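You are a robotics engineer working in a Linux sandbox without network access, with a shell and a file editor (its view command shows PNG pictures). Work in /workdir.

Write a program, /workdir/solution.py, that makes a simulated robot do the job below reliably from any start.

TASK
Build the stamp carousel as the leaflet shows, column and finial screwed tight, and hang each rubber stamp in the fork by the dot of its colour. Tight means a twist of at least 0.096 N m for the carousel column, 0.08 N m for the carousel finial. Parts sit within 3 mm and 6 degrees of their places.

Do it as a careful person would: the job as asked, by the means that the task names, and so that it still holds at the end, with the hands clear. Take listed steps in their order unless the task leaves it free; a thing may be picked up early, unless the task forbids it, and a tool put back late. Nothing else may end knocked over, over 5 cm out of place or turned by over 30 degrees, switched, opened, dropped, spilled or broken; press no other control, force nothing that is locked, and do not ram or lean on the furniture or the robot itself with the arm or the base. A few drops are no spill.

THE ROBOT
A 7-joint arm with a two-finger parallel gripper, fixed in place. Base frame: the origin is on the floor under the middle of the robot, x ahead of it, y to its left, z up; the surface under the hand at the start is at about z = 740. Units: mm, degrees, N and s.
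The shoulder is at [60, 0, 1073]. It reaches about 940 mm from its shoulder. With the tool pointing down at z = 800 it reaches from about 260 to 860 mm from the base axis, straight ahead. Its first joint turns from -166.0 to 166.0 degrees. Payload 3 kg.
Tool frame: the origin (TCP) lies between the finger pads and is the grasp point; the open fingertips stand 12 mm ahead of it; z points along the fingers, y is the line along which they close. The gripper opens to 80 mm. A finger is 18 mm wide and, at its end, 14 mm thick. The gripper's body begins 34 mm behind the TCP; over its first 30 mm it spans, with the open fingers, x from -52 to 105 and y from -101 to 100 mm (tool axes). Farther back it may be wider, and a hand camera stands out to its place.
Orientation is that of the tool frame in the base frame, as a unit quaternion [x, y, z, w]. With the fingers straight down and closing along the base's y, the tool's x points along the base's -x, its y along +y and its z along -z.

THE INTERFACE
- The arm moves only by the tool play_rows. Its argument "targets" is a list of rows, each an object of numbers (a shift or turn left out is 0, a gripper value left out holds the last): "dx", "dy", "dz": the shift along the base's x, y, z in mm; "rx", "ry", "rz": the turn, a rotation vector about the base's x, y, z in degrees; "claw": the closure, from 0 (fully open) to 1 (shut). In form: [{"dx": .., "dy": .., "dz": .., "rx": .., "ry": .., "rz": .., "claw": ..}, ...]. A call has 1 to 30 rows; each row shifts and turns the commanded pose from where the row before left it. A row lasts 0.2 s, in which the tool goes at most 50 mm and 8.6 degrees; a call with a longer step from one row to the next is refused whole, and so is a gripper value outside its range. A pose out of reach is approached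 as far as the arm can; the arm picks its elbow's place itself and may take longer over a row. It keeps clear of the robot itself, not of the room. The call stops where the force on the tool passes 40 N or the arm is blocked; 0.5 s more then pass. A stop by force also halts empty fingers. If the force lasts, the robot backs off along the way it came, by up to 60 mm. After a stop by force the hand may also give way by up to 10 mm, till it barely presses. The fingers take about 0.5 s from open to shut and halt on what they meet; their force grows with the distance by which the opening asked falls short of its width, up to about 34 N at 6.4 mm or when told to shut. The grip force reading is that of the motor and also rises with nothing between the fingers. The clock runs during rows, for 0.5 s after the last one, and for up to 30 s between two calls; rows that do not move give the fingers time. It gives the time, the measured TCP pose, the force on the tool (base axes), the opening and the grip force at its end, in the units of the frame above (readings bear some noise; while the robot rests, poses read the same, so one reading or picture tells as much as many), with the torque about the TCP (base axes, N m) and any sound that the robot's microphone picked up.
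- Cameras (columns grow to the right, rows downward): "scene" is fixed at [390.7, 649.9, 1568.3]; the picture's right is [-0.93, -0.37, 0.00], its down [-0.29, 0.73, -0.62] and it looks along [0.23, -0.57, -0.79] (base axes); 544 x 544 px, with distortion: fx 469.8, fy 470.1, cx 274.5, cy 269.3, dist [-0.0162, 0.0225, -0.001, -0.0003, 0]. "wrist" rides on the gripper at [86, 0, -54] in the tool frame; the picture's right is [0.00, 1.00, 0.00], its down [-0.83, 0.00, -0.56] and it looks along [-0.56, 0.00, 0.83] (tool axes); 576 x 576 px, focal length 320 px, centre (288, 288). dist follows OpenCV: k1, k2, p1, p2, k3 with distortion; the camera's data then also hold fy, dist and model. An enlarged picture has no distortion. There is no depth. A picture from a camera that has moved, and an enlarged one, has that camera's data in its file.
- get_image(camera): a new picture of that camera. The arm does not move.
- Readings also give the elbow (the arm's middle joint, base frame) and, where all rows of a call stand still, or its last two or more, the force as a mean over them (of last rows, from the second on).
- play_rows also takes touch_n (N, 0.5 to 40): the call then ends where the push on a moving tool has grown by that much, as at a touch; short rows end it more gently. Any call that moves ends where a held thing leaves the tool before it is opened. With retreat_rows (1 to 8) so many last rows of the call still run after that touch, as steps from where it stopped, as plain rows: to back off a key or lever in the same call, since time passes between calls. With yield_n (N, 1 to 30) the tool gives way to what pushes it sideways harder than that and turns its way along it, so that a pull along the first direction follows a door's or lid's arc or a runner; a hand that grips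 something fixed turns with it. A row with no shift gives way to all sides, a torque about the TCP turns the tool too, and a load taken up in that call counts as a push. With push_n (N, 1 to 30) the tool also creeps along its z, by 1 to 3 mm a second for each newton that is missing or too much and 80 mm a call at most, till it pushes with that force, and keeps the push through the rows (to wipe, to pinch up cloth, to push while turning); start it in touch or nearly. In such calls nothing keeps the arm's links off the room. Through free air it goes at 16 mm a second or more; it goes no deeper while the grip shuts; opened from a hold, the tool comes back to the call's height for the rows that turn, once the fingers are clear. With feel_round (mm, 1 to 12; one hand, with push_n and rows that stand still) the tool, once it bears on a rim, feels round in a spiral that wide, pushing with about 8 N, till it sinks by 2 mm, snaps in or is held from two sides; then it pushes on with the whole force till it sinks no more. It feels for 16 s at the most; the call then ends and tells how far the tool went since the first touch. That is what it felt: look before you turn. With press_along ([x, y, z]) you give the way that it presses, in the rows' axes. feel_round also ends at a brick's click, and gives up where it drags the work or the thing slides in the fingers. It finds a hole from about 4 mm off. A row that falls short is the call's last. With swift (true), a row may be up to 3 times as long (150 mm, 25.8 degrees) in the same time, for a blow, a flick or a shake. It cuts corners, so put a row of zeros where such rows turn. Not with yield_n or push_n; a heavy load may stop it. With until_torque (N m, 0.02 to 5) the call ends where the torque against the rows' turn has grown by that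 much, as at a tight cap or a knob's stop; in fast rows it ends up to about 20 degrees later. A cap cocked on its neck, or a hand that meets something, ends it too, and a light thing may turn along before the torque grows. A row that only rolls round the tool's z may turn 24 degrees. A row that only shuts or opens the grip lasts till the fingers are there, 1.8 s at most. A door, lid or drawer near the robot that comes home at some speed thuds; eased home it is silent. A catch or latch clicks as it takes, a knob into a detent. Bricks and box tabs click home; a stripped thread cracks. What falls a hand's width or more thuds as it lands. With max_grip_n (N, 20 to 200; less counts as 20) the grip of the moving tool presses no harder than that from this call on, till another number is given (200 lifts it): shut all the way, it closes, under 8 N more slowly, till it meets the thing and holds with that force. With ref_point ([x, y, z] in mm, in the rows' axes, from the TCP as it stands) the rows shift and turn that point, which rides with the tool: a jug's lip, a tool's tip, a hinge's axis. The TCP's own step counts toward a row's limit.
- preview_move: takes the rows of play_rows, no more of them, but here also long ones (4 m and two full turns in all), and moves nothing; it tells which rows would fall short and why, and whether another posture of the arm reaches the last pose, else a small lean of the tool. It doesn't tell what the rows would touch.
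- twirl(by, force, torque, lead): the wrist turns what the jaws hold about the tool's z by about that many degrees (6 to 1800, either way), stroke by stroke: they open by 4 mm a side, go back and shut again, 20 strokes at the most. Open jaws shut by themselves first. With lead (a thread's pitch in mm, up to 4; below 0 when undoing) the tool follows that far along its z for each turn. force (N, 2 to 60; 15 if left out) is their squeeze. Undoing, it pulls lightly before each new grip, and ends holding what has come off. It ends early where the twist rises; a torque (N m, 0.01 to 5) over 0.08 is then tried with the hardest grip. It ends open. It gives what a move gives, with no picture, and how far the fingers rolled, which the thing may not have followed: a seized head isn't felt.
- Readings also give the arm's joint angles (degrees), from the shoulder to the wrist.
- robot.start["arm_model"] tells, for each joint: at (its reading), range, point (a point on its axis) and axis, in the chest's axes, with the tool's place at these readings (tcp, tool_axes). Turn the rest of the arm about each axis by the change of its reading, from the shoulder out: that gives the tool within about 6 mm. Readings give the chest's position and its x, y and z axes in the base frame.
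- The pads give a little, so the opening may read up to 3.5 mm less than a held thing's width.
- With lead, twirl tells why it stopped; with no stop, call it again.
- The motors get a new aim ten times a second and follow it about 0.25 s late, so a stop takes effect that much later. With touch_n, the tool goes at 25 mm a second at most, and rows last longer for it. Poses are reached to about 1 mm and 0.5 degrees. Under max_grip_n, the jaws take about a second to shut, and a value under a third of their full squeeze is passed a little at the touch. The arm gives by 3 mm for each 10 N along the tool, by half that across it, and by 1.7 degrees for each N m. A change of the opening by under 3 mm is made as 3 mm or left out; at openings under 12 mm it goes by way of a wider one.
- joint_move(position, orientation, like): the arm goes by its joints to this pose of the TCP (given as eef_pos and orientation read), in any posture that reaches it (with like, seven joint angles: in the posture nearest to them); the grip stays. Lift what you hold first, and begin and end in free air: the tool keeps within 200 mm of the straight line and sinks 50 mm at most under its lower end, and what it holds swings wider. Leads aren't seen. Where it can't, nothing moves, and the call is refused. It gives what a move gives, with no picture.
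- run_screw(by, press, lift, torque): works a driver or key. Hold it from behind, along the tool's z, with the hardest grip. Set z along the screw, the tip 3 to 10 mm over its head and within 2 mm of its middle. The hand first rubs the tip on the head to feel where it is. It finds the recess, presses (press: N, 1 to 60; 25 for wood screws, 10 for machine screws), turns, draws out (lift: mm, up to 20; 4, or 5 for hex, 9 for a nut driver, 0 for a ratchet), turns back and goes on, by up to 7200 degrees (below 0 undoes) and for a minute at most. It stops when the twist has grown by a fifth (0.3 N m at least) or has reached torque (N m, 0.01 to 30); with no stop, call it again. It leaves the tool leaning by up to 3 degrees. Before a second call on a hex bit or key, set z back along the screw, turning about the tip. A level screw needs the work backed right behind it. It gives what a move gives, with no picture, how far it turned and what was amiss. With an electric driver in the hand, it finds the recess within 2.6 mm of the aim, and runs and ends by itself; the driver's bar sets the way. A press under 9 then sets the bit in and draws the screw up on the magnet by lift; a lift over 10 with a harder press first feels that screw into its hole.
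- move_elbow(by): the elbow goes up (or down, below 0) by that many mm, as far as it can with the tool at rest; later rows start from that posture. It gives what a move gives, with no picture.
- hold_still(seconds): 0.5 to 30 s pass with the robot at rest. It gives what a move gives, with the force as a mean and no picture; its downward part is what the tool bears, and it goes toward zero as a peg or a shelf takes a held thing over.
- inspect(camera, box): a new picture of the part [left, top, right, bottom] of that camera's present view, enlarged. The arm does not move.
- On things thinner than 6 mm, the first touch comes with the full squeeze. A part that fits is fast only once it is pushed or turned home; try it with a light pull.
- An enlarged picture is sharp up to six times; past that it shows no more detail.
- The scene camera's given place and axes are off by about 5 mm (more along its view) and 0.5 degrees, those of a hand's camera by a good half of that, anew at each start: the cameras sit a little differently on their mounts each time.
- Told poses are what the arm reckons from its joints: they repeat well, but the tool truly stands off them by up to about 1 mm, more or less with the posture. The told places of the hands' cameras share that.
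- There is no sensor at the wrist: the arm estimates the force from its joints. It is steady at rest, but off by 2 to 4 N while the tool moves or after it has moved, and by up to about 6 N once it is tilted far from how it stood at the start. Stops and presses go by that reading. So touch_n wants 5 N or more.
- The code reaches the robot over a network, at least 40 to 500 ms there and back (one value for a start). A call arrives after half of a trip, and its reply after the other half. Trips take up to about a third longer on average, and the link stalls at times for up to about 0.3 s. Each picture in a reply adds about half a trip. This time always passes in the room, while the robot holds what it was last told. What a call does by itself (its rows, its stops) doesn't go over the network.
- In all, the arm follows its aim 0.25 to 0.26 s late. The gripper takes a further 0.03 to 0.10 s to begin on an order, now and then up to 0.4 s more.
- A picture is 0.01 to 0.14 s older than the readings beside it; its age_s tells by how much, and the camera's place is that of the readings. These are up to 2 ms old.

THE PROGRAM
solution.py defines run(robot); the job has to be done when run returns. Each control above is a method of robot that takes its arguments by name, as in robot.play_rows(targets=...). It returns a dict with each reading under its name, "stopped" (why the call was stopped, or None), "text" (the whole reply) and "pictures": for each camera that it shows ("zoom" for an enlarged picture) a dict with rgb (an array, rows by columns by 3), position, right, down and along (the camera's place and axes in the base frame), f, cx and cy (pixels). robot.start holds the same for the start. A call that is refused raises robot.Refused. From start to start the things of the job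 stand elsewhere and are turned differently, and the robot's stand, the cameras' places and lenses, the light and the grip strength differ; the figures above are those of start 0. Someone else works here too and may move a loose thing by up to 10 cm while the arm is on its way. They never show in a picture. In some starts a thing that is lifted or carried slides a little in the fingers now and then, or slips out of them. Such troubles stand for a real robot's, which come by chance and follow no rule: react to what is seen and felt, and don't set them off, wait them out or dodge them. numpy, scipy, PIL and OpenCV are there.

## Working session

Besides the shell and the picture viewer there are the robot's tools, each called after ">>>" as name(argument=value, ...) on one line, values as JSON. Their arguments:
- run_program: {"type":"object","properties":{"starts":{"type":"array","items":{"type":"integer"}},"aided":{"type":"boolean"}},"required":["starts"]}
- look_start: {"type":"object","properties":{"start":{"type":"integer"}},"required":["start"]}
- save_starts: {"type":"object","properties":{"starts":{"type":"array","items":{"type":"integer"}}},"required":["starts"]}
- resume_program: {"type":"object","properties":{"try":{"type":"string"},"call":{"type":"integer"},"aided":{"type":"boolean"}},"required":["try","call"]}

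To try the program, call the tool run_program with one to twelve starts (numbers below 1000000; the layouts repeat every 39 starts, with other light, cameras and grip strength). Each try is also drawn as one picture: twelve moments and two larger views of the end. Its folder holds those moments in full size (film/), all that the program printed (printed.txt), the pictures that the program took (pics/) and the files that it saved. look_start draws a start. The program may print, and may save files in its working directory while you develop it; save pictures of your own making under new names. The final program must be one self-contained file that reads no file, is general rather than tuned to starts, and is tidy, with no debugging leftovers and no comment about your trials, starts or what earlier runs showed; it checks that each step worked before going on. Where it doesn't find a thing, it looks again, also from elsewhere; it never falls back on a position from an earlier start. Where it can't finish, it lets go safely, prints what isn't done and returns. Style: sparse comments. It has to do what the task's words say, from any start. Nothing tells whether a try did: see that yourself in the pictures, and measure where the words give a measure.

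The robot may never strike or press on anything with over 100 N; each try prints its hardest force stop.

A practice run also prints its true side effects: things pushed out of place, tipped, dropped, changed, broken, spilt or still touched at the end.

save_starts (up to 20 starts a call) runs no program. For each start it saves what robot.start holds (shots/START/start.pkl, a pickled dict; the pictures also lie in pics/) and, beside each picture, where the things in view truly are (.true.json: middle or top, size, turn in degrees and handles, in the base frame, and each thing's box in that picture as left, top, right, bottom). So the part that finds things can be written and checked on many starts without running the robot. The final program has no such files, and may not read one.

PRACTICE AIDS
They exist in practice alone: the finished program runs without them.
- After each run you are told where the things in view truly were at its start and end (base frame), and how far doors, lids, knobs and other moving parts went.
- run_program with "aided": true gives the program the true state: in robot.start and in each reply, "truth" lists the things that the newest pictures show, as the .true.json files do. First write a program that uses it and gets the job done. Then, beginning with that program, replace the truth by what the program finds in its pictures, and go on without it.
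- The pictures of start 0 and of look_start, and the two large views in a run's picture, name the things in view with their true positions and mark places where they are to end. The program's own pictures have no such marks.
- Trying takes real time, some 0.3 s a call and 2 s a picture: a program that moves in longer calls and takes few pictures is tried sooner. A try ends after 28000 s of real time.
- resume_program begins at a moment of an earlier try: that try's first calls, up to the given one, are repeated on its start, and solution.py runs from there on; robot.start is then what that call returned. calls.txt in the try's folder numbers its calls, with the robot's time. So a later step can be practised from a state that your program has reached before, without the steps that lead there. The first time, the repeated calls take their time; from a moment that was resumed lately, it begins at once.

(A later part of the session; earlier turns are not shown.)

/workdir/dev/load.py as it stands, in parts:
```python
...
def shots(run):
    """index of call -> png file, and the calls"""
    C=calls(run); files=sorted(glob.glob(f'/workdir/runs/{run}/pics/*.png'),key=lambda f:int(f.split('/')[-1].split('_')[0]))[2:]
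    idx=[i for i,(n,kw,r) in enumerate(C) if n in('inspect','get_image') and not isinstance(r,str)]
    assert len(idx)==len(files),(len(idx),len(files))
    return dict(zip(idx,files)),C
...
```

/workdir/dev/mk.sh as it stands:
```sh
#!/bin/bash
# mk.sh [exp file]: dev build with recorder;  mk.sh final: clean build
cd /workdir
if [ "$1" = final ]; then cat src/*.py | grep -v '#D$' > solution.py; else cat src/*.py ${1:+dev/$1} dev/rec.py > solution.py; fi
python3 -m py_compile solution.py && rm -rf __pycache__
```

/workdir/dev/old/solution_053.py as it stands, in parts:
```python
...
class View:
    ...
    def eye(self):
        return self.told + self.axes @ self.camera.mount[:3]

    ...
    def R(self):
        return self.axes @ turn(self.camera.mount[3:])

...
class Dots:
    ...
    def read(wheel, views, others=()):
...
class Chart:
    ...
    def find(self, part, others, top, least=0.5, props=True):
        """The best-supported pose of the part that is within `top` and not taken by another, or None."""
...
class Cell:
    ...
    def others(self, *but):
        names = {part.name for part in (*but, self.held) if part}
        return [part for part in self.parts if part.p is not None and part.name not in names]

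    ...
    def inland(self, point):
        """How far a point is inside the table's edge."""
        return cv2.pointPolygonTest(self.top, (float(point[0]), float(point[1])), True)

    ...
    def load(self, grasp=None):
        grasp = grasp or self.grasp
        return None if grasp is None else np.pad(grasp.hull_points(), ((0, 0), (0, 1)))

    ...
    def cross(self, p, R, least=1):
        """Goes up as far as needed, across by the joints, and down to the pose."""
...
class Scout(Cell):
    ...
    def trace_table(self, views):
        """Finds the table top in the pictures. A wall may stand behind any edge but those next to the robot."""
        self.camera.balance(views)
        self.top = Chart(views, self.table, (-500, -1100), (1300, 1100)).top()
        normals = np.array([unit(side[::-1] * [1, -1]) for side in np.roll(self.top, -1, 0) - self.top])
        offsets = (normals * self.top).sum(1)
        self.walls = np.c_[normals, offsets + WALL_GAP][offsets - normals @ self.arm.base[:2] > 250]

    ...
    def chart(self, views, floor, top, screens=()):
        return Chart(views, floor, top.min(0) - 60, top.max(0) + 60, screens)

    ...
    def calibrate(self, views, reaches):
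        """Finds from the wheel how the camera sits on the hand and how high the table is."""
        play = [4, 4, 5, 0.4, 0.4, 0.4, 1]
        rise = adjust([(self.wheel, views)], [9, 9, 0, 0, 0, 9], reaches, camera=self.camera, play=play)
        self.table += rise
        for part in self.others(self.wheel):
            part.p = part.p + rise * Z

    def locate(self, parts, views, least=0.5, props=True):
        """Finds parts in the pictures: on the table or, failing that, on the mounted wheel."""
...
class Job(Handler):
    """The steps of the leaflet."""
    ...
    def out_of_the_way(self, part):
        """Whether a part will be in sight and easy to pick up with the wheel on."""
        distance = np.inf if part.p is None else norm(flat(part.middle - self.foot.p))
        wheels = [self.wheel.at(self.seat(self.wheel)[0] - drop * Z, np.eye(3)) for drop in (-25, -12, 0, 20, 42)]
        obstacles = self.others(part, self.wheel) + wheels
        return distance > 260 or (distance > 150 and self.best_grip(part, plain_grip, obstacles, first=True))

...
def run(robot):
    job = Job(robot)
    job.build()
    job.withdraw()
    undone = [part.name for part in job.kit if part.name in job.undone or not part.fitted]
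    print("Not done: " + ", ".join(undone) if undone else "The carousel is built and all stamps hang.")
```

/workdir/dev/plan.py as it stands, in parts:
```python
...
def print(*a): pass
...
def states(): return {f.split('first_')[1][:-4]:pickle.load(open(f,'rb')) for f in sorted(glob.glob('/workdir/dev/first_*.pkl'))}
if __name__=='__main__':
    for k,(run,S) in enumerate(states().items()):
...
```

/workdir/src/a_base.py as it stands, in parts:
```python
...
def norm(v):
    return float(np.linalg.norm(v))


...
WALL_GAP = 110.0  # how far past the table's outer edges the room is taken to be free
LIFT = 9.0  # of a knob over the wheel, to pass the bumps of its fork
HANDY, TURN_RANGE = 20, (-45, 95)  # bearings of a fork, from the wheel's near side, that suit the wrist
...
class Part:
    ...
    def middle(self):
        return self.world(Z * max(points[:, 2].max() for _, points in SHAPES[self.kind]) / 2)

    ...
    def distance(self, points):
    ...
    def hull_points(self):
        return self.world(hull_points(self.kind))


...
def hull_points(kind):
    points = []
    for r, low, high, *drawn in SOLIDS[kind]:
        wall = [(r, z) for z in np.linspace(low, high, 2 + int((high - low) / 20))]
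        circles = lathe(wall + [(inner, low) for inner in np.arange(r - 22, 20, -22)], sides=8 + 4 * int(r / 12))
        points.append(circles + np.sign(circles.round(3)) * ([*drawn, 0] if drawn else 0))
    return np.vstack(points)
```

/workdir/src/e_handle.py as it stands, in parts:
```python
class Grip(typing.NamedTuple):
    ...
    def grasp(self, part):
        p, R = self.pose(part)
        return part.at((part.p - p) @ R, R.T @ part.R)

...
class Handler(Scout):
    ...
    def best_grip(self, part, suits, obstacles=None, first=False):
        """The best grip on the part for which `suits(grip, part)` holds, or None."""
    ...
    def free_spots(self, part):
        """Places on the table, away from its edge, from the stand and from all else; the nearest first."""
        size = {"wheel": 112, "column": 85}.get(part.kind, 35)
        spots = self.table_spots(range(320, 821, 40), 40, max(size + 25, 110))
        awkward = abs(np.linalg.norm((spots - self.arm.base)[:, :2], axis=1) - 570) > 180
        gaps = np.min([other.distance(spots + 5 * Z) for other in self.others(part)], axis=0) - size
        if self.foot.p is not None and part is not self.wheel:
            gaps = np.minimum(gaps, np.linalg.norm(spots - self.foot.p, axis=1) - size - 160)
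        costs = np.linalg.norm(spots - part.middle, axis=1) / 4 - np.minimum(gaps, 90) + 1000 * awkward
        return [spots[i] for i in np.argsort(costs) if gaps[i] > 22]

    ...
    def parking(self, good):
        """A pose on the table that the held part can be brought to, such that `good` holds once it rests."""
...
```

```bash
cd /workdir && ls runs/052_start150 | head; for r in 016_start5 019_start10 019_start37 019_start7 019_start8 020_start11 021_start15 022_start18 022_start21 022_start23 034_start29 034_start31 052_start150; do echo "== $r"; f=$(ls runs/$r/*.txt | grep -v -E "calls.txt|printed.txt" | head -1); [ -n "$f" ] && grep -E "fetch column|park column|column slipped|locate column" $f | head -8 | cut -c1-100; done; for r in runs/047* runs/052*; do f=$(ls $r/*.txt | grep -v -E "calls.txt|printed.txt" | head -1); grep -h "park " $f; done > /tmp/parks.txt; awk '{for(i=1;i<=NF;i++) if($i=="park"){print ($(i+2)=="stamp"?"stamp":$(i+1))}}' /tmp/parks.txt | sort | uniq -c; grep -E "column|finial" /tmp/parks.txt | cut -c1-100; ls -d runs/047* runs/052* | wc -l
```

```text
calls.pkl
calls.txt
film
film.png
log.txt
pics
printed.txt
solution.py
== 016_start5
[14]    locate column [386.09 404.97 753.98] False
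[32]    fetch column [384.48 405.37 753.28] False {'spin': 0, 'lean': -45, 'slant': 0}
[44] Trying again: the column slipped out of the fingers
[68]    locate column [384.4  404.08 754.81] False
[68]    fetch column [384.4  404.08 754.81] False {'spin': 0, 'lean': -45, 'slant': 0}
== 019_start10
[21]    locate column [496.8  306.14 754.19] [-0.03  1.    0.03]
[48]    fetch column [496.05 306.47 753.35] [-0.03  1.    0.03] Grip(spin=0, lean=-45, slant=0)
[66] Trying again: the column slipped out of the fingers
[85]    locate column [576.02 227.4  758.88] [-0.8   0.6  -0.03]
[85]    fetch column [576.02 227.4  758.88] [-0.8   0.6  -0.03] Grip(spin=0, lean=-45, slant=0)
== 019_start37
[21]    locate column [ 30.08 645.06 754.57] [1.   0.08 0.03]
[48]    fetch column [ 30.43 645.18 754.55] [1.   0.08 0.03] Grip(spin=0, lean=-45, slant=0)
[66] Trying again: the column slipped out of the fingers
[85]    locate column [228.76 626.98 754.41] [0.06 1.   0.03]
[85]    fetch column [228.76 626.98 754.41] [0.06 1.   0.03] None
[99]    park column [ 59.43 485.63 758.38] [ 0.17  0.98 -0.  ]
[120]    locate column [ 59.56 485.5  753.1 ] [0.17 0.98 0.04]
[123]    fetch column [ 59.56 485.5  753.1 ] [0.17 0.98 0.04] Grip(spin=0, lean=-45, slant=0)
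== 019_start7
[21]    locate column [527.68 326.5  754.67] [-0.9  -0.43  0.03]
[48]    fetch column [527.64 326.33 753.45] [-0.9  -0.42  0.03] None
[62]    park column [326.63 451.91 757.82] [ 0.5   0.87 -0.  ]
[64] Trying again: the column slipped out of the fingers
[83]    locate column [533.19 426.34 754.12] [-0.76  0.65  0.02]
[83]    fetch column [533.19 426.34 754.12] [-0.76  0.65  0.02] Grip(spin=0, lean=-45, slant=0)
[98] Trying again: the column slipped out of the fingers
[117]    locate column [533.49 425.84 754.03] [-0.77  0.64  0.03]
== 019_start8
[21]    locate column [477.59 293.65 754.68] [ 0.08 -1.    0.03]
[48]    fetch column [477.29 294.15 754.48] [ 0.08 -1.    0.04] None
[62]    park column [246.45 455.62 758.37] [ 0.77  0.64 -0.  ]
[83]    locate column [247.34 454.91 753.78] [0.77 0.64 0.04]
[86]    fetch column [247.34 454.91 753.78] [0.77 0.64 0.04] Grip(spin=0, lean=-45, slant=0)
[101] Trying again: the column slipped out of the fingers
[121]    locate column [247.29 453.58 753.74] [0.76 0.65 0.03]
[121]    fetch column [247.29 453.58 753.74] [0.76 0.65 0.03] Grip(spin=0, lean=-45, slant=0)
== 020_start11
[21]    locate column [344.78 479.96 755.17] [ 0.97 -0.23  0.03]
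[48]    fetch column [343.37 479.5  754.04] [ 0.97 -0.23  0.03] Grip(spin=0, lean=-45, slant=0)
[67] Trying again: the column slipped out of the fingers
[77]    locate column [609.14 249.92 771.6 ] [ 0. -0.  1.]
== 021_start15
[21]    locate column [393.5  373.67 754.67] [ 0.35 -0.93  0.03]
[48]    fetch column [392.39 373.92 753.73] [ 0.36 -0.93  0.04] Grip(spin=0, lean=-45, slant=0)
[70] Trying again: the column slipped out of the fingers
== 022_start18
[24]    locate column [707.72 400.21 753.22] [-0.82 -0.57  0.04]
[51]    fetch column [707.53 399.73 753.  ] [-0.82 -0.57  0.04] Grip(spin=0, lean=-37, slant=0)
[70] Trying again: the column slipped out of the fingers
[80]    locate column [588.78 182.   753.54] [-0.97 -0.26  0.03]
[92]    fetch column [588.78 182.   753.54] [-0.97 -0.26  0.03] None
[106]    park column [378.62 366.51 757.69] [0.77 0.64 0.  ]
[127]    locate column [378.99 365.77 751.39] [0.76 0.65 0.05]
[130]    fetch column [378.99 365.77 751.39] [0.76 0.65 0.05] Grip(spin=0, lean=-45, slant=0)
== 022_start21
[21]    locate column [339.42 151.98 752.5 ] [0.92 0.39 0.05]
[48]    fetch column [339.9  152.66 752.36] [0.92 0.38 0.05] Grip(spin=0, lean=-45, slant=0)
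[71] Trying again: the column slipped out of the fingers
[81]    locate column [610.57 100.   775.76] [0.34 0.04 0.94]
[106]    locate column [610.25  99.88 776.33] [0.31 0.02 0.95]
[131]    locate column [610.54 100.05 775.91] [0.32 0.01 0.95]
[156]    locate column [610.38  99.83 776.23] [ 0.32 -0.01  0.95]
[181]    locate column [610.96 100.08 775.74] [ 0.35 -0.01  0.94]
== 022_start23
[21]    locate column [405.4  253.81 755.08] [ 0.93 -0.36  0.02]
[48]    fetch column [406.27 253.05 754.69] [ 0.93 -0.37  0.03] Grip(spin=0, lean=-45, slant=0)
[60] Trying again: the column slipped out of the fingers
[71]    locate column [407.72 251.42 756.11] [ 0.93 -0.36  0.01]
[83]    fetch column [407.72 251.42 756.11] [ 0.93 -0.36  0.01] Grip(spin=0, lean=-45, slant=0)
== 034_start29
[21]    locate column [497.94  88.35 754.49] [0.09 1.   0.04]
[48]    fetch column [496.88  88.36 754.44] [0.09 1.   0.03] Grip(spin=0, lean=-45, slant=0)
[60] Trying again: the column slipped out of the fingers
[71]    locate column [497.84  87.17 754.21] [0.09 1.   0.03]
[83]    fetch column [497.84  87.17 754.21] [0.09 1.   0.03] Grip(spin=0, lean=-45, slant=0)
== 034_start31
[21]    locate column [354.58 402.81 753.69] [0.97 0.25 0.04]
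[48]    fetch column [353.88 403.18 753.82] [0.97 0.25 0.04] None
[62]    park column [353.86 334.95 758.62] [ 0.77  0.64 -0.  ]
[83]    locate column [352.6  334.9  752.98] [0.77 0.64 0.05]
[86]    fetch column [352.6  334.9  752.98] [0.77 0.64 0.05] Grip(spin=0, lean=-45, slant=0)
[104] Trying again: the column slipped out of the fingers
[114]    locate column [633.04 279.24 753.75] [-0.9   0.43  0.04]
[126]    fetch column [633.04 279.24 753.75] [-0.9   0.43  0.04] Grip(spin=0, lean=-45, slant=0)
== 052_start150
[21]    locate column [451.58 380.22 755.15] [-0.24 -0.97  0.03]
[48]    fetch column [450.55 379.43 754.28] [-0.24 -0.97  0.03] None
[62]    park column [467.79 577.81 757.45] [-0.17 -0.98 -0.  ]
[83]    locate column [468.99 578.26 753.26] [-0.17 -0.98  0.03]
[86]    fetch column [468.99 578.26 753.26] [-0.17 -0.98  0.03] Grip(spin=0, lean=-37, slant=0)
[102] Trying again: the column slipped out of the fingers
[115]    locate column [363.26 518.77 753.94] [-0.12 -0.99  0.03]
[127]    fetch column [363.26 518.77 753.94] [-0.12 -0.99  0.03] None
      5 collar
      9 column
      1 finial
     69 stamp
[65]    park column [326.53 451.8  758.04] [0.5  0.87 0.  ]
[62]    park column [246.35 455.53 757.54] [0.77 0.64 0.  ]
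[177]    park finial [464.75 387.01 739.88] [0. 0. 1.]
[62]    park column [293.83 233.64 757.72] [ 0.94  0.34 -0.  ]
[66]    park column [348.05 392.31 758.11] [ 0.77  0.64 -0.  ]
[65]    park column [353.86 334.86 758.19] [0.77 0.64 0.  ]
[62]    park column [467.79 577.81 757.45] [-0.17 -0.98 -0.  ]
[141]    park column [367.   642.61 757.45] [-0.17 -0.98  0.  ]
[62]    park column [335.66 398.84 758.89] [ 0.5   0.87 -0.  ]
[70]    park column [165.1  308.41 758.18] [ 0.5   0.87 -0.  ]
24
```

```bash
cd /workdir && export OMP_NUM_THREADS=1 && nproc && cat > dev/scenes.py <<'E'
"""Rebuilds the table and parts of earlier tries from their survey pictures."""
import pickle,glob,json,sys,numpy as np,cv2
from multiprocessing import Pool
exec(open('/workdir/dev/old/solution_053.py').read())
class Rb: start=pickle.load(open('/workdir/shots/161/start.pkl','rb'))
def scene(run):
    fs=sorted(glob.glob(run+'/pics/*.png'),key=lambda f:int(f.split('/')[-1].split('_')[0]))[2:]
    fs=list(itertools.takewhile(lambda f:'wrist' in f,fs))
    job=Job(Rb); views=[]
    for f in fs:
        p=json.load(open(f[:-4]+'.json')); p['rgb']=cv2.imread(f)[...,::-1]
        views.append(View(p,job.camera,80))
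    job.trace_table(views)
    found=job.chart(views,job.table,job.top).find(job.wheel,[],job.top,least=0.25,props=False)
    job.wheel.p,job.wheel.R=found.p,found.R
    job.calibrate(views,[8,6,4,3,2,2,1,1])
    job.locate(job.parts,views,props=False)
    return run.split('/')[-1],dict(table=job.table,top=job.top,walls=job.walls,parts={q.name:(q.p,q.R) for q in job.parts})
if __name__=='__main__':
    runs=sorted(glob.glob('/workdir/runs/05[235]_*'))
    with Pool(4) as P: out=dict(P.map(scene,runs,1))
    pickle.dump(out,open('/workdir/dev/scenes.pkl','wb'))
    print(len(out),[(k,[n for n,(p,R) in v['parts'].items() if p is None]) for k,v in out.items() if any(p is None for p,R in v['parts'].values())])
E
time timeout 500 python dev/scenes.py
```

```text
1
36 []
real	5m23.656s
user	10m34.514s
sys	0m1.254s
```

```bash
cd /workdir && export OMP_NUM_THREADS=1 && python - <<'E'
p='src/e_handle.py'; s=open(p).read()
old='''        costs = np.linalg.norm(spots - part.middle, axis=1) / 4 - np.minimum(gaps, 90) + 1000 * awkward
'''
new=old+'''        if part.kind in ROLLERS:
            costs -= [1.5 * min(self.inland(spot), ROLL_ROOM) for spot in spots]
'''
assert s.count(old)==1
open(p,'w').write(s.replace(old,new))
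p='src/a_base.py'; s=open(p).read()
old='''LIFT = 9.0 '''
new='''ROLLERS, ROLL_ROOM = ("column", "collar", "finial"), 240.0  # kept that far from the table's edge if there is room
LIFT = 9.0 '''
assert s.count(old)==1
open(p,'w').write(s.replace(old,new))
E
cat src/*.py | grep -v '#D$' > /tmp/cand.py
cat > dev/parks.py <<'E'
import pickle,sys,time,numpy as np
from multiprocessing import Pool
class Rb: start=pickle.load(open('/workdir/shots/161/start.pkl','rb'))
S=pickle.load(open('/workdir/dev/scenes.pkl','rb'))
mods=[]
for f in sys.argv[2:]:
    g={}; exec(open(f).read(),g); mods.append(g)
kind=sys.argv[1]
def one(name):
    out=name[4:]
    for g in mods:
        job=g['Job'](Rb); s=S[name]; job.table,job.top,job.walls=s['table'],s['top'],s['walls']
        for q in job.parts: q.p,q.R=s['parts'][q.name]
        part=getattr(job,kind)
        if kind=='column':
            if job.best_grip(part,job.suits_mounting): return None
            good=lambda m: job.best_grip(m,job.suits_mounting,first=True)
        else:
            job.column.p,job.column.R,job.column.fitted=job.foot.p+[0,0,28],np.eye(3),True
            if job.out_of_the_way(part): return None
            good=job.out_of_the_way
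        grip=job.best_grip(part,g['righting_grip']) or job.best_grip(part,g['any_grip'])
        if not grip: return name+' no grip'
        job.held,job.grasp=part,grip.grasp(part)
        t=time.process_time(); goal=job.parking(good)
        if goal is None: out+=' | none'; continue
        side=g['unit'](np.cross(goal.R[:,2],[0,0,1]))
        run=min(next((d for d in range(0,500,5) if job.inland(goal.middle+k*d*side)<0),500) for k in (1,-1))
        gap=min(o.distance(goal.hull_points()).min() for o in job.others())
        out+=' | %s yaw %4.0f inland %3.0f run %3d gap %3.0f carry %3.0f %.0fs'%(goal.middle[:2].round().astype(int),g['bearing'](goal.R[:,2]),job.inland(goal.middle),run,gap,np.linalg.norm(goal.middle-part.middle),time.process_time()-t)
    return out
with Pool(2) as P:
    for r in P.imap(one,sorted(S)):
        if r: print(r,flush=True)
E
time timeout 400 python dev/parks.py column dev/old/solution_053.py /tmp/cand.py
```

```text
start148 | [411 383] yaw   40 inland 116 run 185 gap  76 carry  43 0s | [472 590] yaw -120 inland 177 run 205 gap 101 carry 173 0s
start150 | [455 504] yaw -100 inland 265 run 270 gap 108 carry 198 0s | [455 504] yaw -100 inland 265 run 270 gap 108 carry 198 0s
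start151 | [389 228] yaw -100 inland 145 run 150 gap  59 carry  72 0s | [480 535] yaw -120 inland 236 run 275 gap 143 carry 360 0s
start155 | [203 374] yaw   60 inland 120 run 460 gap  91 carry 161 0s | [112 678] yaw -100 inland 247 run 305 gap  74 carry 362 0s
start157 | [307 315] yaw  -80 inland 114 run 120 gap 105 carry 255 0s | [430 472] yaw   40 inland 237 run 365 gap 101 carry 331 0s
start162 | [440 355] yaw   20 inland 148 run 420 gap 114 carry 165 0s | [542 358] yaw   20 inland 250 run 460 gap  77 carry 108 0s
start163 | [364 517] yaw   60 inland 174 run 205 gap 103 carry 242 0s | [436 415] yaw   40 inland 246 run 385 gap  55 carry 122 0s
start164 | [304 504] yaw   40 inland 111 run 175 gap  98 carry 337 0s | [486 478] yaw -160 inland 293 run 400 gap  66 carry 259 0s
start169 | [364 259] yaw  180 inland 128 run 500 gap  86 carry 124 0s | [389 228] yaw -100 inland 152 run 155 gap  68 carry  85 0s
start172 | [406 441] yaw   40 inland 117 run 185 gap 133 carry 332 0s | [486 478] yaw -160 inland 197 run 295 gap  43 carry 331 0s
real	0m4.192s
user	0m7.513s
sys	0m0.061s
```

```bash
cd /workdir && export OMP_NUM_THREADS=1 && for k in collar finial; do echo $k; timeout 250 python dev/parks.py $k dev/old/solution_053.py /tmp/cand.py | sed -E 's/yaw +-?[0-9]+ //g; s/run +[0-9]+ //g'; done
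```

```text
collar
start136 | [204 500] inland 210 gap 120 carry 264 0s | [230 534] inland 252 gap  88 carry 229 0s
start150 | [542 421] inland 352 gap 124 carry 211 0s | [542 421] inland 352 gap 124 carry 211 0s
start151 | [389 228] inland 145 gap 108 carry 174 0s | [486 478] inland 242 gap 130 carry 329 0s
start155 | [112 678] inland 247 gap 112 carry 385 0s | [112 678] inland 247 gap 112 carry 385 0s
start19 | [204 500] inland 206 gap 120 carry 264 0s | [230 534] inland 248 gap  88 carry 229 0s
053_start159 no grip
start170 | [337 289] inland 150 gap 164 carry 441 0s | [480 535] inland 293 gap 115 carry 450 0s
start171 | [364 259] inland 123 gap 180 carry 268 0s | [ 580 -208] inland 235 gap  82 carry 272 0s
start178 | [364 259] inland 174 gap 152 carry 184 0s | [440 355] inland 250 gap 129 carry 222 0s
finial
start168 | [465 387] inland 222 gap 111 carry 203 0s | [491 357] inland 249 gap 101 carry 165 0s
```

```bash
cd /workdir && dev/mk.sh final && diff dev/old/solution_053.py solution.py; grep -c '#D' solution.py; awk 'length>120' solution.py | wc -l; cp solution.py dev/old/solution_056.py; md5sum solution.py
```

```text
106a107
> ROLLERS, ROLL_ROOM = ("column", "collar", "finial"), 240.0  # kept that far from the table's edge if there is room
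1519a1521,1522
>         if part.kind in ROLLERS:
>             costs -= [1.5 * min(self.inland(spot), ROLL_ROOM) for spot in spots]
0
0
ee509d90a3ebbcaee508ddc4e2847b88  solution.py
```

>>> run_program(starts=[172,187,190,194,196,201,202,203,209,210,211], aided=false)

```text
start 172: the program ran to its end; ended at 1638 s after 920 calls; force stops 0; side effects: none; picture: runs/056_start172/film.png
truly, at the start (base frame, mm): carousel wheel middle [698.0, 440.0, 755.0], turned 27.0 degrees; brass collar middle [716.0, 257.0, 744.0], turned -90.0 degrees; red rubber stamp middle [678.0, -213.0, 776.0], turned -97.0 degrees; orange rubber stamp middle [740.0, -179.0, 776.0], turned -110.0 degrees; yellow rubber stamp middle [532.0, -10.0, 776.0], turned -66.0 degrees; green rubber stamp middle [570.0, -85.0, 776.0], turned -178.0 degrees; blue rubber stamp middle [756.0, -5.0, 776.0], turned -175.0 degrees; purple rubber stamp middle [688.0, -89.0, 776.0], turned -4.0 degrees; pink rubber stamp middle [576.0, -318.0, 776.0], turned 125.0 degrees; brown rubber stamp middle [661.0, -379.0, 776.0], turned -76.0 degrees; black rubber stamp middle [782.0, -238.0, 776.0], turned 157.0 degrees; white rubber stamp middle [540.0, -153.0, 776.0], turned 160.0 degrees; carousel column middle [590.0, 165.0, 757.0], turned 148.0 degrees; carousel finial middle [523.0, 269.0, 755.0], turned 5.0 degrees
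truly, at the end (base frame, mm): carousel wheel middle [711.0, 100.0, 883.0], turned 46.0 degrees; brass collar middle [710.0, 100.0, 903.0], turned -104.0 degrees; red rubber stamp middle [771.0, 44.0, 861.0], turned 48.0 degrees; orange rubber stamp middle [792.0, 90.0, 861.0], turned 82.0 degrees; yellow rubber stamp middle [783.0, 140.0, 861.0], turned 119.0 degrees; green rubber stamp middle [747.0, 174.0, 861.0], turned 154.0 degrees; blue rubber stamp middle [696.0, 181.0, 861.0], turned -170.0 degrees; purple rubber stamp middle [652.0, 157.0, 861.0], turned -134.0 degrees; pink rubber stamp middle [630.0, 110.0, 861.0], turned -97.0 degrees; brown rubber stamp middle [639.0, 62.0, 861.0], turned -62.0 degrees; black rubber stamp middle [676.0, 27.0, 861.0], turned -24.0 degrees; white rubber stamp middle [726.0, 20.0, 861.0], turned 12.0 degrees; carousel column middle [710.0, 100.0, 843.0], turned -47.0 degrees; carousel finial middle [710.0, 100.0, 923.0], turned 53.0 degrees
Trying again: the pink stamp slipped out of the fingers
The carousel is built and all stamps hang.

start 187: the program ran to its end; ended at 1743 s after 935 calls; force stops 0; side effects: none; picture: runs/056_start187/film.png
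truly, at the start (base frame, mm): carousel wheel middle [756.0, 536.0, 755.0], turned -69.0 degrees; brass collar middle [560.0, 274.0, 744.0], turned 134.0 degrees; red rubber stamp middle [766.0, 33.0, 776.0], turned -2.0 degrees; orange rubber stamp middle [633.0, -42.0, 776.0], turned -98.0 degrees; yellow rubber stamp middle [589.0, 70.0, 776.0], turned -12.0 degrees; green rubber stamp middle [796.0, 86.0, 776.0], turned -93.0 degrees; blue rubber stamp middle [656.0, 124.0, 776.0], turned 5.0 degrees; purple rubber stamp middle [726.0, 111.0, 776.0], turned -100.0 degrees; pink rubber stamp middle [533.0, -91.0, 776.0], turned 175.0 degrees; brown rubber stamp middle [601.0, -143.0, 776.0], turned -67.0 degrees; black rubber stamp middle [762.0, -29.0, 776.0], turned 6.0 degrees; white rubber stamp middle [455.0, 69.0, 776.0], turned -159.0 degrees; carousel column middle [426.0, 422.0, 757.0], turned -165.0 degrees; carousel finial middle [548.0, 471.0, 755.0], turned -50.0 degrees; carousel foot middle [710.0, 250.0, 761.0], turned -90.0 degrees
truly, at the end (base frame, mm): carousel wheel middle [709.0, 252.0, 883.0], turned 59.0 degrees; brass collar middle [709.0, 252.0, 903.0], turned -84.0 degrees; red rubber stamp middle [778.0, 209.0, 861.0], turned 59.0 degrees; orange rubber stamp middle [792.0, 259.0, 861.0], turned 96.0 degrees; yellow rubber stamp middle [772.0, 307.0, 861.0], turned 132.0 degrees; green rubber stamp middle [728.0, 332.0, 861.0], turned 167.0 degrees; blue rubber stamp middle [678.0, 328.0, 861.0], turned -157.0 degrees; purple rubber stamp middle [639.0, 295.0, 861.0], turned -121.0 degrees; pink rubber stamp middle [628.0, 245.0, 861.0], turned -85.0 degrees; brown rubber stamp middle [647.0, 199.0, 861.0], turned -49.0 degrees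; black rubber stamp middle [691.0, 172.0, 861.0], turned -13.0 degrees; white rubber stamp middle [741.0, 176.0, 861.0], turned 24.0 degrees; carousel column middle [709.0, 251.0, 843.0], turned -62.0 degrees; carousel finial middle [709.0, 251.0, 923.0], turned -143.0 degrees; carousel foot middle [709.0, 251.0, 761.0], turned -91.0 degrees
The carousel is built and all stamps hang.

start 190: the program ran to its end; ended at 1594 s after 924 calls; force stops 0; side effects: none; picture: runs/056_start190/film.png
truly, at the start (base frame, mm): carousel wheel middle [696.0, 352.0, 755.0], turned -90.0 degrees; brass collar middle [545.0, 153.0, 744.0], turned -75.0 degrees; red rubber stamp middle [492.0, -41.0, 776.0], turned -129.0 degrees; orange rubber stamp middle [634.0, -122.0, 776.0], turned -115.0 degrees; yellow rubber stamp middle [668.0, -22.0, 776.0], turned 46.0 degrees; green rubber stamp middle [536.0, 46.0, 776.0], turned 108.0 degrees; blue rubber stamp middle [729.0, 37.0, 776.0], turned -39.0 degrees; purple rubber stamp middle [747.0, -67.0, 776.0], turned -114.0 degrees; pink rubber stamp middle [498.0, -125.0, 776.0], turned 10.0 degrees; brown rubber stamp middle [662.0, -183.0, 776.0], turned -62.0 degrees; black rubber stamp middle [786.0, -127.0, 776.0], turned -47.0 degrees; white rubber stamp middle [554.0, -37.0, 776.0], turned 88.0 degrees; carousel column middle [439.0, 176.0, 757.0], turned 125.0 degrees; carousel finial middle [486.0, 315.0, 755.0], turned 105.0 degrees
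truly, at the end (base frame, mm): carousel wheel middle [660.0, 151.0, 883.0], turned 52.0 degrees; brass collar middle [660.0, 151.0, 903.0], turned -136.0 degrees; red rubber stamp middle [726.0, 101.0, 861.0], turned 54.0 degrees; orange rubber stamp middle [742.0, 148.0, 861.0], turned 88.0 degrees; yellow rubber stamp middle [728.0, 198.0, 861.0], turned 125.0 degrees; green rubber stamp middle [688.0, 228.0, 861.0], turned 160.0 degrees; blue rubber stamp middle [637.0, 229.0, 861.0], turned -164.0 degrees; purple rubber stamp middle [596.0, 201.0, 861.0], turned -128.0 degrees; pink rubber stamp middle [579.0, 154.0, 861.0], turned -92.0 degrees; brown rubber stamp middle [593.0, 105.0, 861.0], turned -56.0 degrees; black rubber stamp middle [633.0, 74.0, 861.0], turned -20.0 degrees; white rubber stamp middle [684.0, 72.0, 861.0], turned 17.0 degrees; carousel column middle [660.0, 150.0, 843.0], turned -33.0 degrees; carousel finial middle [660.0, 150.0, 923.0], turned 27.0 degrees
The carousel is built and all stamps hang.

start 194: the program ran to its end; ended at 2396 s after 1408 calls; force stops 0; side effects: none; picture: runs/056_start194/film.png
truly, at the start (base frame, mm): carousel wheel middle [313.0, 783.0, 755.0], turned -58.0 degrees; brass collar middle [495.0, 716.0, 744.0], turned 147.0 degrees; red rubber stamp middle [705.0, 259.0, 776.0], turned -67.0 degrees; orange rubber stamp middle [690.0, 497.0, 776.0], turned -15.0 degrees; yellow rubber stamp middle [621.0, 469.0, 776.0], turned 106.0 degrees; green rubber stamp middle [577.0, 269.0, 776.0], turned -42.0 degrees; blue rubber stamp middle [680.0, 400.0, 776.0], turned 103.0 degrees; purple rubber stamp middle [625.0, 310.0, 776.0], turned -79.0 degrees; pink rubber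 stamp middle [527.0, 112.0, 776.0], turned 4.0 degrees; brown rubber stamp middle [662.0, 175.0, 776.0], turned -26.0 degrees; black rubber stamp middle [767.0, 349.0, 776.0], turned 24.0 degrees; white rubber stamp middle [438.0, 231.0, 776.0], turned -152.0 degrees; carousel column middle [358.0, 412.0, 757.0], turned 55.0 degrees; carousel finial middle [200.0, 538.0, 755.0], turned 147.0 degrees
truly, at the end (base frame, mm): carousel wheel middle [503.0, 502.0, 883.0], turned -130.0 degrees; brass collar middle [503.0, 502.0, 903.0], turned 140.0 degrees; red rubber stamp middle [440.0, 554.0, 861.0], turned -129.0 degrees; orange rubber stamp middle [421.0, 508.0, 861.0], turned -95.0 degrees; yellow rubber stamp middle [434.0, 460.0, 861.0], turned -55.0 degrees; green rubber stamp middle [472.0, 427.0, 861.0], turned -22.0 degrees; blue rubber stamp middle [522.0, 423.0, 861.0], turned 14.0 degrees; purple rubber stamp middle [565.0, 450.0, 861.0], turned 50.0 degrees; pink rubber stamp middle [584.0, 497.0, 861.0], turned 85.0 degrees; brown rubber stamp middle [572.0, 546.0, 861.0], turned 122.0 degrees; black rubber stamp middle [534.0, 579.0, 861.0], turned 158.0 degrees; white rubber stamp middle [483.0, 581.0, 861.0], turned -166.0 degrees; carousel column middle [502.0, 502.0, 843.0], turned -24.0 degrees; carousel finial middle [502.0, 502.0, 923.0], turned 101.0 degrees
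Trying again: the red stamp slipped out of the fingers
Trying again: the orange stamp slipped out of the fingers
Trying again: the orange stamp slipped out of the fingers
The carousel is built and all stamps hang.

start 196: the program ran to its end; ended at 1640 s after 980 calls; force stops 0; side effects: none; picture: runs/056_start196/film.png
truly, at the start (base frame, mm): carousel wheel middle [695.0, 525.0, 755.0], turned -124.0 degrees; brass collar middle [523.0, 349.0, 744.0], turned -147.0 degrees; red rubber stamp middle [573.0, -146.0, 776.0], turned 175.0 degrees; orange rubber stamp middle [740.0, -163.0, 776.0], turned -90.0 degrees; yellow rubber stamp middle [446.0, 8.0, 776.0], turned -162.0 degrees; green rubber stamp middle [549.0, -36.0, 776.0], turned -104.0 degrees; blue rubber stamp middle [682.0, -11.0, 776.0], turned -80.0 degrees; purple rubber stamp middle [660.0, -89.0, 776.0], turned -157.0 degrees; pink rubber stamp middle [411.0, -199.0, 776.0], turned 7.0 degrees; brown rubber stamp middle [544.0, -234.0, 776.0], turned -94.0 degrees; black rubber stamp middle [721.0, -233.0, 776.0], turned -93.0 degrees; white rubber stamp middle [483.0, -67.0, 776.0], turned -84.0 degrees; carousel column middle [500.0, 149.0, 757.0], turned 138.0 degrees; carousel finial middle [389.0, 142.0, 755.0], turned -132.0 degrees; carousel foot middle [610.0, 100.0, 761.0], turned -90.0 degrees
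truly, at the end (base frame, mm): carousel wheel middle [611.0, 100.0, 883.0], turned -169.0 degrees; brass collar middle [611.0, 100.0, 903.0], turned 88.0 degrees; red rubber stamp middle [594.0, 179.0, 861.0], turned -168.0 degrees; orange rubber stamp middle [551.0, 155.0, 861.0], turned -133.0 degrees; yellow rubber stamp middle [530.0, 109.0, 861.0], turned -98.0 degrees; green rubber stamp middle [539.0, 59.0, 861.0], turned -60.0 degrees; blue rubber stamp middle [578.0, 25.0, 861.0], turned -24.0 degrees; purple rubber stamp middle [628.0, 19.0, 861.0], turned 12.0 degrees; pink rubber stamp middle [672.0, 44.0, 861.0], turned 47.0 degrees; brown rubber stamp middle [693.0, 91.0, 861.0], turned 83.0 degrees; black rubber stamp middle [683.0, 140.0, 861.0], turned 121.0 degrees; white rubber stamp middle [644.0, 173.0, 861.0], turned 156.0 degrees; carousel column middle [610.0, 100.0, 843.0], turned -1.0 degrees; carousel finial middle [610.0, 100.0, 923.0], turned -172.0 degrees; carousel foot middle [610.0, 100.0, 761.0], turned -91.0 degrees
Trying again: the wheel is not where it was
Trying again: the wheel is not where it was
The carousel is built and all stamps hang.

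start 201: the program ran to its end; ended at 2297 s after 1049 calls; force stops 0; side effects: none; picture: runs/056_start201/film.png
truly, at the start (base frame, mm): carousel wheel middle [771.0, 468.0, 755.0], turned 33.0 degrees; brass collar middle [527.0, 123.0, 744.0], turned 59.0 degrees; red rubber stamp middle [619.0, -152.0, 776.0], turned -132.0 degrees; orange rubber stamp middle [855.0, -8.0, 776.0], turned 35.0 degrees; yellow rubber stamp middle [635.0, 39.0, 776.0], turned 100.0 degrees; green rubber stamp middle [578.0, -14.0, 776.0], turned -102.0 degrees; blue rubber stamp middle [818.0, 81.0, 776.0], turned 102.0 degrees; purple rubber stamp middle [784.0, -108.0, 776.0], turned -78.0 degrees; pink rubber stamp middle [507.0, -184.0, 776.0], turned 73.0 degrees; brown rubber stamp middle [622.0, -260.0, 776.0], turned 74.0 degrees; black rubber stamp middle [688.0, -170.0, 776.0], turned -92.0 degrees; white rubber stamp middle [483.0, 26.0, 776.0], turned -17.0 degrees; carousel column middle [569.0, 253.0, 757.0], turned 4.0 degrees; carousel finial middle [580.0, 489.0, 755.0], turned -21.0 degrees; carousel foot middle [710.0, 150.0, 761.0], turned -90.0 degrees
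truly, at the end (base frame, mm): carousel wheel middle [711.0, 150.0, 883.0], turned -166.0 degrees; brass collar middle [710.0, 150.0, 903.0], turned 152.0 degrees; red rubber stamp middle [691.0, 229.0, 861.0], turned -166.0 degrees; orange rubber stamp middle [648.0, 203.0, 861.0], turned -131.0 degrees; yellow rubber stamp middle [630.0, 156.0, 861.0], turned -95.0 degrees; green rubber stamp middle [641.0, 106.0, 861.0], turned -58.0 degrees; blue rubber stamp middle [680.0, 73.0, 861.0], turned -22.0 degrees; purple rubber stamp middle [731.0, 71.0, 861.0], turned 14.0 degrees; pink rubber stamp middle [774.0, 97.0, 861.0], turned 50.0 degrees; brown rubber stamp middle [793.0, 144.0, 861.0], turned 85.0 degrees; black rubber stamp middle [781.0, 194.0, 861.0], turned 123.0 degrees; white rubber stamp middle [741.0, 226.0, 861.0], turned 158.0 degrees; carousel column middle [710.0, 150.0, 843.0], turned -49.0 degrees; carousel finial middle [710.0, 150.0, 923.0], turned -94.0 degrees; carousel foot middle [710.0, 150.0, 761.0], turned -90.0 degrees
Trying again: the blue stamp slipped out of the fingers
Trying again: the blue stamp slipped out of the fingers
The carousel is built and all stamps hang.

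start 202: the program ran to its end; ended at 1943 s after 997 calls; force stops 0; side effects: none; picture: runs/056_start202/film.png
truly, at the start (base frame, mm): carousel wheel middle [651.0, 523.0, 755.0], turned -82.0 degrees; brass collar middle [453.0, 89.0, 744.0], turned -113.0 degrees; red rubber stamp middle [512.0, -112.0, 776.0], turned -139.0 degrees; orange rubber stamp middle [615.0, -93.0, 776.0], turned -85.0 degrees; yellow rubber stamp middle [465.0, 16.0, 776.0], turned -123.0 degrees; green rubber stamp middle [563.0, -67.0, 776.0], turned 91.0 degrees; blue rubber stamp middle [642.0, -11.0, 776.0], turned -168.0 degrees; purple rubber stamp middle [733.0, 57.0, 776.0], turned -31.0 degrees; pink rubber stamp middle [415.0, -175.0, 776.0], turned 106.0 degrees; brown rubber stamp middle [681.0, -216.0, 776.0], turned 97.0 degrees; black rubber stamp middle [692.0, -157.0, 776.0], turned -169.0 degrees; white rubber stamp middle [534.0, 6.0, 776.0], turned -163.0 degrees; carousel column middle [459.0, 294.0, 757.0], turned 25.0 degrees; carousel finial middle [320.0, 330.0, 755.0], turned -148.0 degrees
truly, at the end (base frame, mm): carousel wheel middle [610.0, 199.0, 883.0], turned -158.0 degrees; brass collar middle [610.0, 199.0, 903.0], turned 47.0 degrees; red rubber stamp middle [580.0, 274.0, 861.0], turned -158.0 degrees; orange rubber stamp middle [541.0, 243.0, 861.0], turned -124.0 degrees; yellow rubber stamp middle [529.0, 195.0, 861.0], turned -88.0 degrees; green rubber stamp middle [548.0, 147.0, 861.0], turned -51.0 degrees; blue rubber stamp middle [590.0, 120.0, 861.0], turned -14.0 degrees; purple rubber stamp middle [640.0, 124.0, 861.0], turned 22.0 degrees; pink rubber stamp middle [679.0, 156.0, 861.0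], turned 58.0 degrees; brown rubber stamp middle [692.0, 205.0, 861.0], turned 93.0 degrees; black rubber stamp middle [674.0, 252.0, 861.0], turned 130.0 degrees; white rubber stamp middle [630.0, 278.0, 861.0], turned 165.0 degrees; carousel column middle [609.0, 199.0, 843.0], turned 1.0 degrees; carousel finial middle [609.0, 199.0, 923.0], turned 14.0 degrees
Trying again: the fingers did not close on the collar
Trying again: the collar slipped out of the fingers
Trying again: the blue stamp slipped out of the fingers
The carousel is built and all stamps hang.

start 203: the program ran to its end; ended at 1783 s after 959 calls; force stops 0; side effects: none; picture: runs/056_start203/film.png
truly, at the start (base frame, mm): carousel wheel middle [719.0, 550.0, 755.0], turned -85.0 degrees; brass collar middle [457.0, 606.0, 744.0], turned 157.0 degrees; red rubber stamp middle [556.0, -136.0, 776.0], turned -127.0 degrees; orange rubber stamp middle [629.0, -15.0, 776.0], turned -103.0 degrees; yellow rubber stamp middle [493.0, 59.0, 776.0], turned 171.0 degrees; green rubber stamp middle [523.0, -36.0, 776.0], turned -154.0 degrees; blue rubber stamp middle [719.0, 90.0, 776.0], turned -1.0 degrees; purple rubber stamp middle [618.0, 47.0, 776.0], turned 142.0 degrees; pink rubber stamp middle [467.0, -50.0, 776.0], turned -94.0 degrees; brown rubber stamp middle [443.0, -155.0, 776.0], turned 169.0 degrees; black rubber stamp middle [730.0, -19.0, 776.0], turned 133.0 degrees; white rubber stamp middle [428.0, 33.0, 776.0], turned -60.0 degrees; carousel column middle [483.0, 219.0, 757.0], turned 95.0 degrees; carousel finial middle [394.0, 366.0, 755.0], turned -62.0 degrees; carousel foot middle [610.0, 200.0, 761.0], turned -90.0 degrees
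truly, at the end (base frame, mm): carousel wheel middle [609.0, 206.0, 883.0], turned 59.0 degrees; brass collar middle [609.0, 206.0, 903.0], turned -144.0 degrees; red rubber stamp middle [679.0, 164.0, 861.0], turned 59.0 degrees; orange rubber stamp middle [690.0, 213.0, 861.0], turned 95.0 degrees; yellow rubber stamp middle [671.0, 259.0, 861.0], turned 130.0 degrees; green rubber stamp middle [628.0, 286.0, 861.0], turned 167.0 degrees; blue rubber stamp middle [578.0, 282.0, 861.0], turned -157.0 degrees; purple rubber stamp middle [540.0, 248.0, 861.0], turned -121.0 degrees; pink rubber stamp middle [527.0, 199.0, 861.0], turned -85.0 degrees; brown rubber stamp middle [547.0, 152.0, 861.0], turned -49.0 degrees; black rubber stamp middle [591.0, 126.0, 861.0], turned -12.0 degrees; white rubber stamp middle [642.0, 130.0, 861.0], turned 23.0 degrees; carousel column middle [609.0, 206.0, 843.0], turned -5.0 degrees; carousel finial middle [609.0, 206.0, 923.0], turned 154.0 degrees; carousel foot middle [609.0, 206.0, 761.0], turned -96.0 degrees
The carousel is built and all stamps hang.

start 209: the program ran to its end; ended at 1585 s after 835 calls; force stops 0; side effects: none; picture: runs/056_start209/film.png
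truly, at the start (base frame, mm): carousel wheel middle [686.0, 434.0, 755.0], turned -170.0 degrees; brass collar middle [767.0, 189.0, 744.0], turned 119.0 degrees; red rubber stamp middle [544.0, -90.0, 776.0], turned -120.0 degrees; orange rubber stamp middle [704.0, -40.0, 776.0], turned -73.0 degrees; yellow rubber stamp middle [512.0, 38.0, 776.0], turned -168.0 degrees; green rubber stamp middle [628.0, -67.0, 776.0], turned -115.0 degrees; blue rubber stamp middle [664.0, 28.0, 776.0], turned -24.0 degrees; purple rubber stamp middle [808.0, 26.0, 776.0], turned 45.0 degrees; pink rubber stamp middle [358.0, 12.0, 776.0], turned -53.0 degrees; brown rubber stamp middle [497.0, -222.0, 776.0], turned 46.0 degrees; black rubber stamp middle [752.0, -156.0, 776.0], turned 5.0 degrees; white rubber stamp middle [576.0, 70.0, 776.0], turned -26.0 degrees; carousel column middle [416.0, 358.0, 757.0], turned -174.0 degrees; carousel finial middle [346.0, 477.0, 755.0], turned 58.0 degrees; carousel foot middle [610.0, 200.0, 761.0], turned -90.0 degrees
truly, at the end (base frame, mm): carousel wheel middle [611.0, 200.0, 883.0], turned 58.0 degrees; brass collar middle [611.0, 200.0, 903.0], turned 159.0 degrees; red rubber stamp middle [682.0, 157.0, 861.0], turned 59.0 degrees; orange rubber stamp middle [694.0, 207.0, 861.0], turned 95.0 degrees; yellow rubber stamp middle [674.0, 254.0, 861.0], turned 131.0 degrees; green rubber stamp middle [630.0, 280.0, 861.0], turned 166.0 degrees; blue rubber stamp middle [580.0, 276.0, 861.0], turned -158.0 degrees; purple rubber stamp middle [542.0, 243.0, 861.0], turned -121.0 degrees; pink rubber stamp middle [530.0, 194.0, 861.0], turned -85.0 degrees; brown rubber stamp middle [549.0, 147.0, 861.0], turned -50.0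 degrees; black rubber stamp middle [592.0, 121.0, 861.0], turned -14.0 degrees; white rubber stamp middle [642.0, 125.0, 861.0], turned 22.0 degrees; carousel column middle [610.0, 200.0, 843.0], turned -2.0 degrees; carousel finial middle [610.0, 200.0, 923.0], turned -150.0 degrees; carousel foot middle [610.0, 200.0, 761.0], turned -91.0 degrees
Trying again: the collar slipped out of the fingers
The carousel is built and all stamps hang.

start 210: the program ran to its end; ended at 1744 s after 860 calls; force stops 0; side effects: none; picture: runs/056_start210/film.png
truly, at the start (base frame, mm): carousel wheel middle [715.0, 525.0, 755.0], turned -169.0 degrees; brass collar middle [545.0, 63.0, 744.0], turned 15.0 degrees; red rubber stamp middle [626.0, -103.0, 776.0], turned -108.0 degrees; orange rubber stamp middle [767.0, 21.0, 776.0], turned -92.0 degrees; yellow rubber stamp middle [536.0, -14.0, 776.0], turned -74.0 degrees; green rubber stamp middle [705.0, -75.0, 776.0], turned -69.0 degrees; blue rubber stamp middle [692.0, 82.0, 776.0], turned -129.0 degrees; purple rubber stamp middle [823.0, -68.0, 776.0], turned -70.0 degrees; pink rubber stamp middle [465.0, -193.0, 776.0], turned -1.0 degrees; brown rubber stamp middle [487.0, -84.0, 776.0], turned -36.0 degrees; black rubber stamp middle [757.0, -167.0, 776.0], turned 139.0 degrees; white rubber stamp middle [478.0, -10.0, 776.0], turned -179.0 degrees; carousel column middle [420.0, 303.0, 757.0], turned 111.0 degrees; carousel finial middle [511.0, 403.0, 755.0], turned -135.0 degrees
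truly, at the end (base frame, mm): carousel wheel middle [660.0, 201.0, 883.0], turned 57.0 degrees; brass collar middle [660.0, 200.0, 903.0], turned 172.0 degrees; red rubber stamp middle [730.0, 156.0, 861.0], turned 58.0 degrees; orange rubber stamp middle [743.0, 206.0, 861.0], turned 94.0 degrees; yellow rubber stamp middle [724.0, 253.0, 861.0], turned 129.0 degrees; green rubber stamp middle [682.0, 280.0, 861.0], turned 165.0 degrees; blue rubber stamp middle [631.0, 277.0, 861.0], turned -159.0 degrees; purple rubber stamp middle [592.0, 246.0, 861.0], turned -123.0 degrees; pink rubber stamp middle [579.0, 197.0, 861.0], turned -88.0 degrees; brown rubber stamp middle [597.0, 150.0, 861.0], turned -51.0 degrees; black rubber stamp middle [640.0, 122.0, 861.0], turned -15.0 degrees; white rubber stamp middle [690.0, 124.0, 861.0], turned 22.0 degrees; carousel column middle [660.0, 200.0, 843.0], turned -25.0 degrees; carousel finial middle [660.0, 200.0, 923.0], turned -89.0 degrees
Trying again: the collar slipped out of the fingers
Trying again: the fingers did not close on the collar
The carousel is built and all stamps hang.

start 211: the program ran to its end; ended at 1986 s after 946 calls; force stops 0; side effects: none; picture: runs/056_start211/film.png
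truly, at the start (base frame, mm): carousel wheel middle [698.0, 440.0, 755.0], turned 27.0 degrees; brass collar middle [716.0, 257.0, 744.0], turned -90.0 degrees; red rubber stamp middle [678.0, -213.0, 776.0], turned -97.0 degrees; orange rubber stamp middle [740.0, -179.0, 776.0], turned -110.0 degrees; yellow rubber stamp middle [532.0, -10.0, 776.0], turned -66.0 degrees; green rubber stamp middle [570.0, -85.0, 776.0], turned -178.0 degrees; blue rubber stamp middle [756.0, -4.0, 776.0], turned -175.0 degrees; purple rubber stamp middle [688.0, -89.0, 776.0], turned -4.0 degrees; pink rubber stamp middle [576.0, -318.0, 776.0], turned 125.0 degrees; brown rubber stamp middle [661.0, -379.0, 776.0], turned -76.0 degrees; black rubber stamp middle [782.0, -237.0, 776.0], turned 157.0 degrees; white rubber stamp middle [540.0, -153.0, 776.0], turned 160.0 degrees; carousel column middle [590.0, 165.0, 757.0], turned 148.0 degrees; carousel finial middle [523.0, 269.0, 755.0], turned 5.0 degrees
truly, at the end (base frame, mm): carousel wheel middle [710.0, 100.0, 883.0], turned 47.0 degrees; brass collar middle [710.0, 100.0, 903.0], turned -112.0 degrees; red rubber stamp middle [771.0, 45.0, 861.0], turned 48.0 degrees; orange rubber stamp middle [792.0, 91.0, 861.0], turned 83.0 degrees; yellow rubber stamp middle [782.0, 141.0, 861.0], turned 119.0 degrees; green rubber stamp middle [745.0, 175.0, 861.0], turned 155.0 degrees; blue rubber stamp middle [695.0, 180.0, 861.0], turned -169.0 degrees; purple rubber stamp middle [651.0, 156.0, 861.0], turned -133.0 degrees; pink rubber stamp middle [629.0, 111.0, 861.0], turned -97.0 degrees; brown rubber stamp middle [639.0, 61.0, 861.0], turned -61.0 degrees; black rubber stamp middle [676.0, 27.0, 861.0], turned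 -24.0 degrees; white rubber stamp middle [726.0, 20.0, 861.0], turned 12.0 degrees; carousel column middle [710.0, 100.0, 843.0], turned -59.0 degrees; carousel finial middle [710.0, 100.0, 923.0], turned -180.0 degrees
Trying again: the column slipped out of the fingers
Trying again: the purple stamp slipped out of the fingers
The carousel is built and all stamps hang.
```

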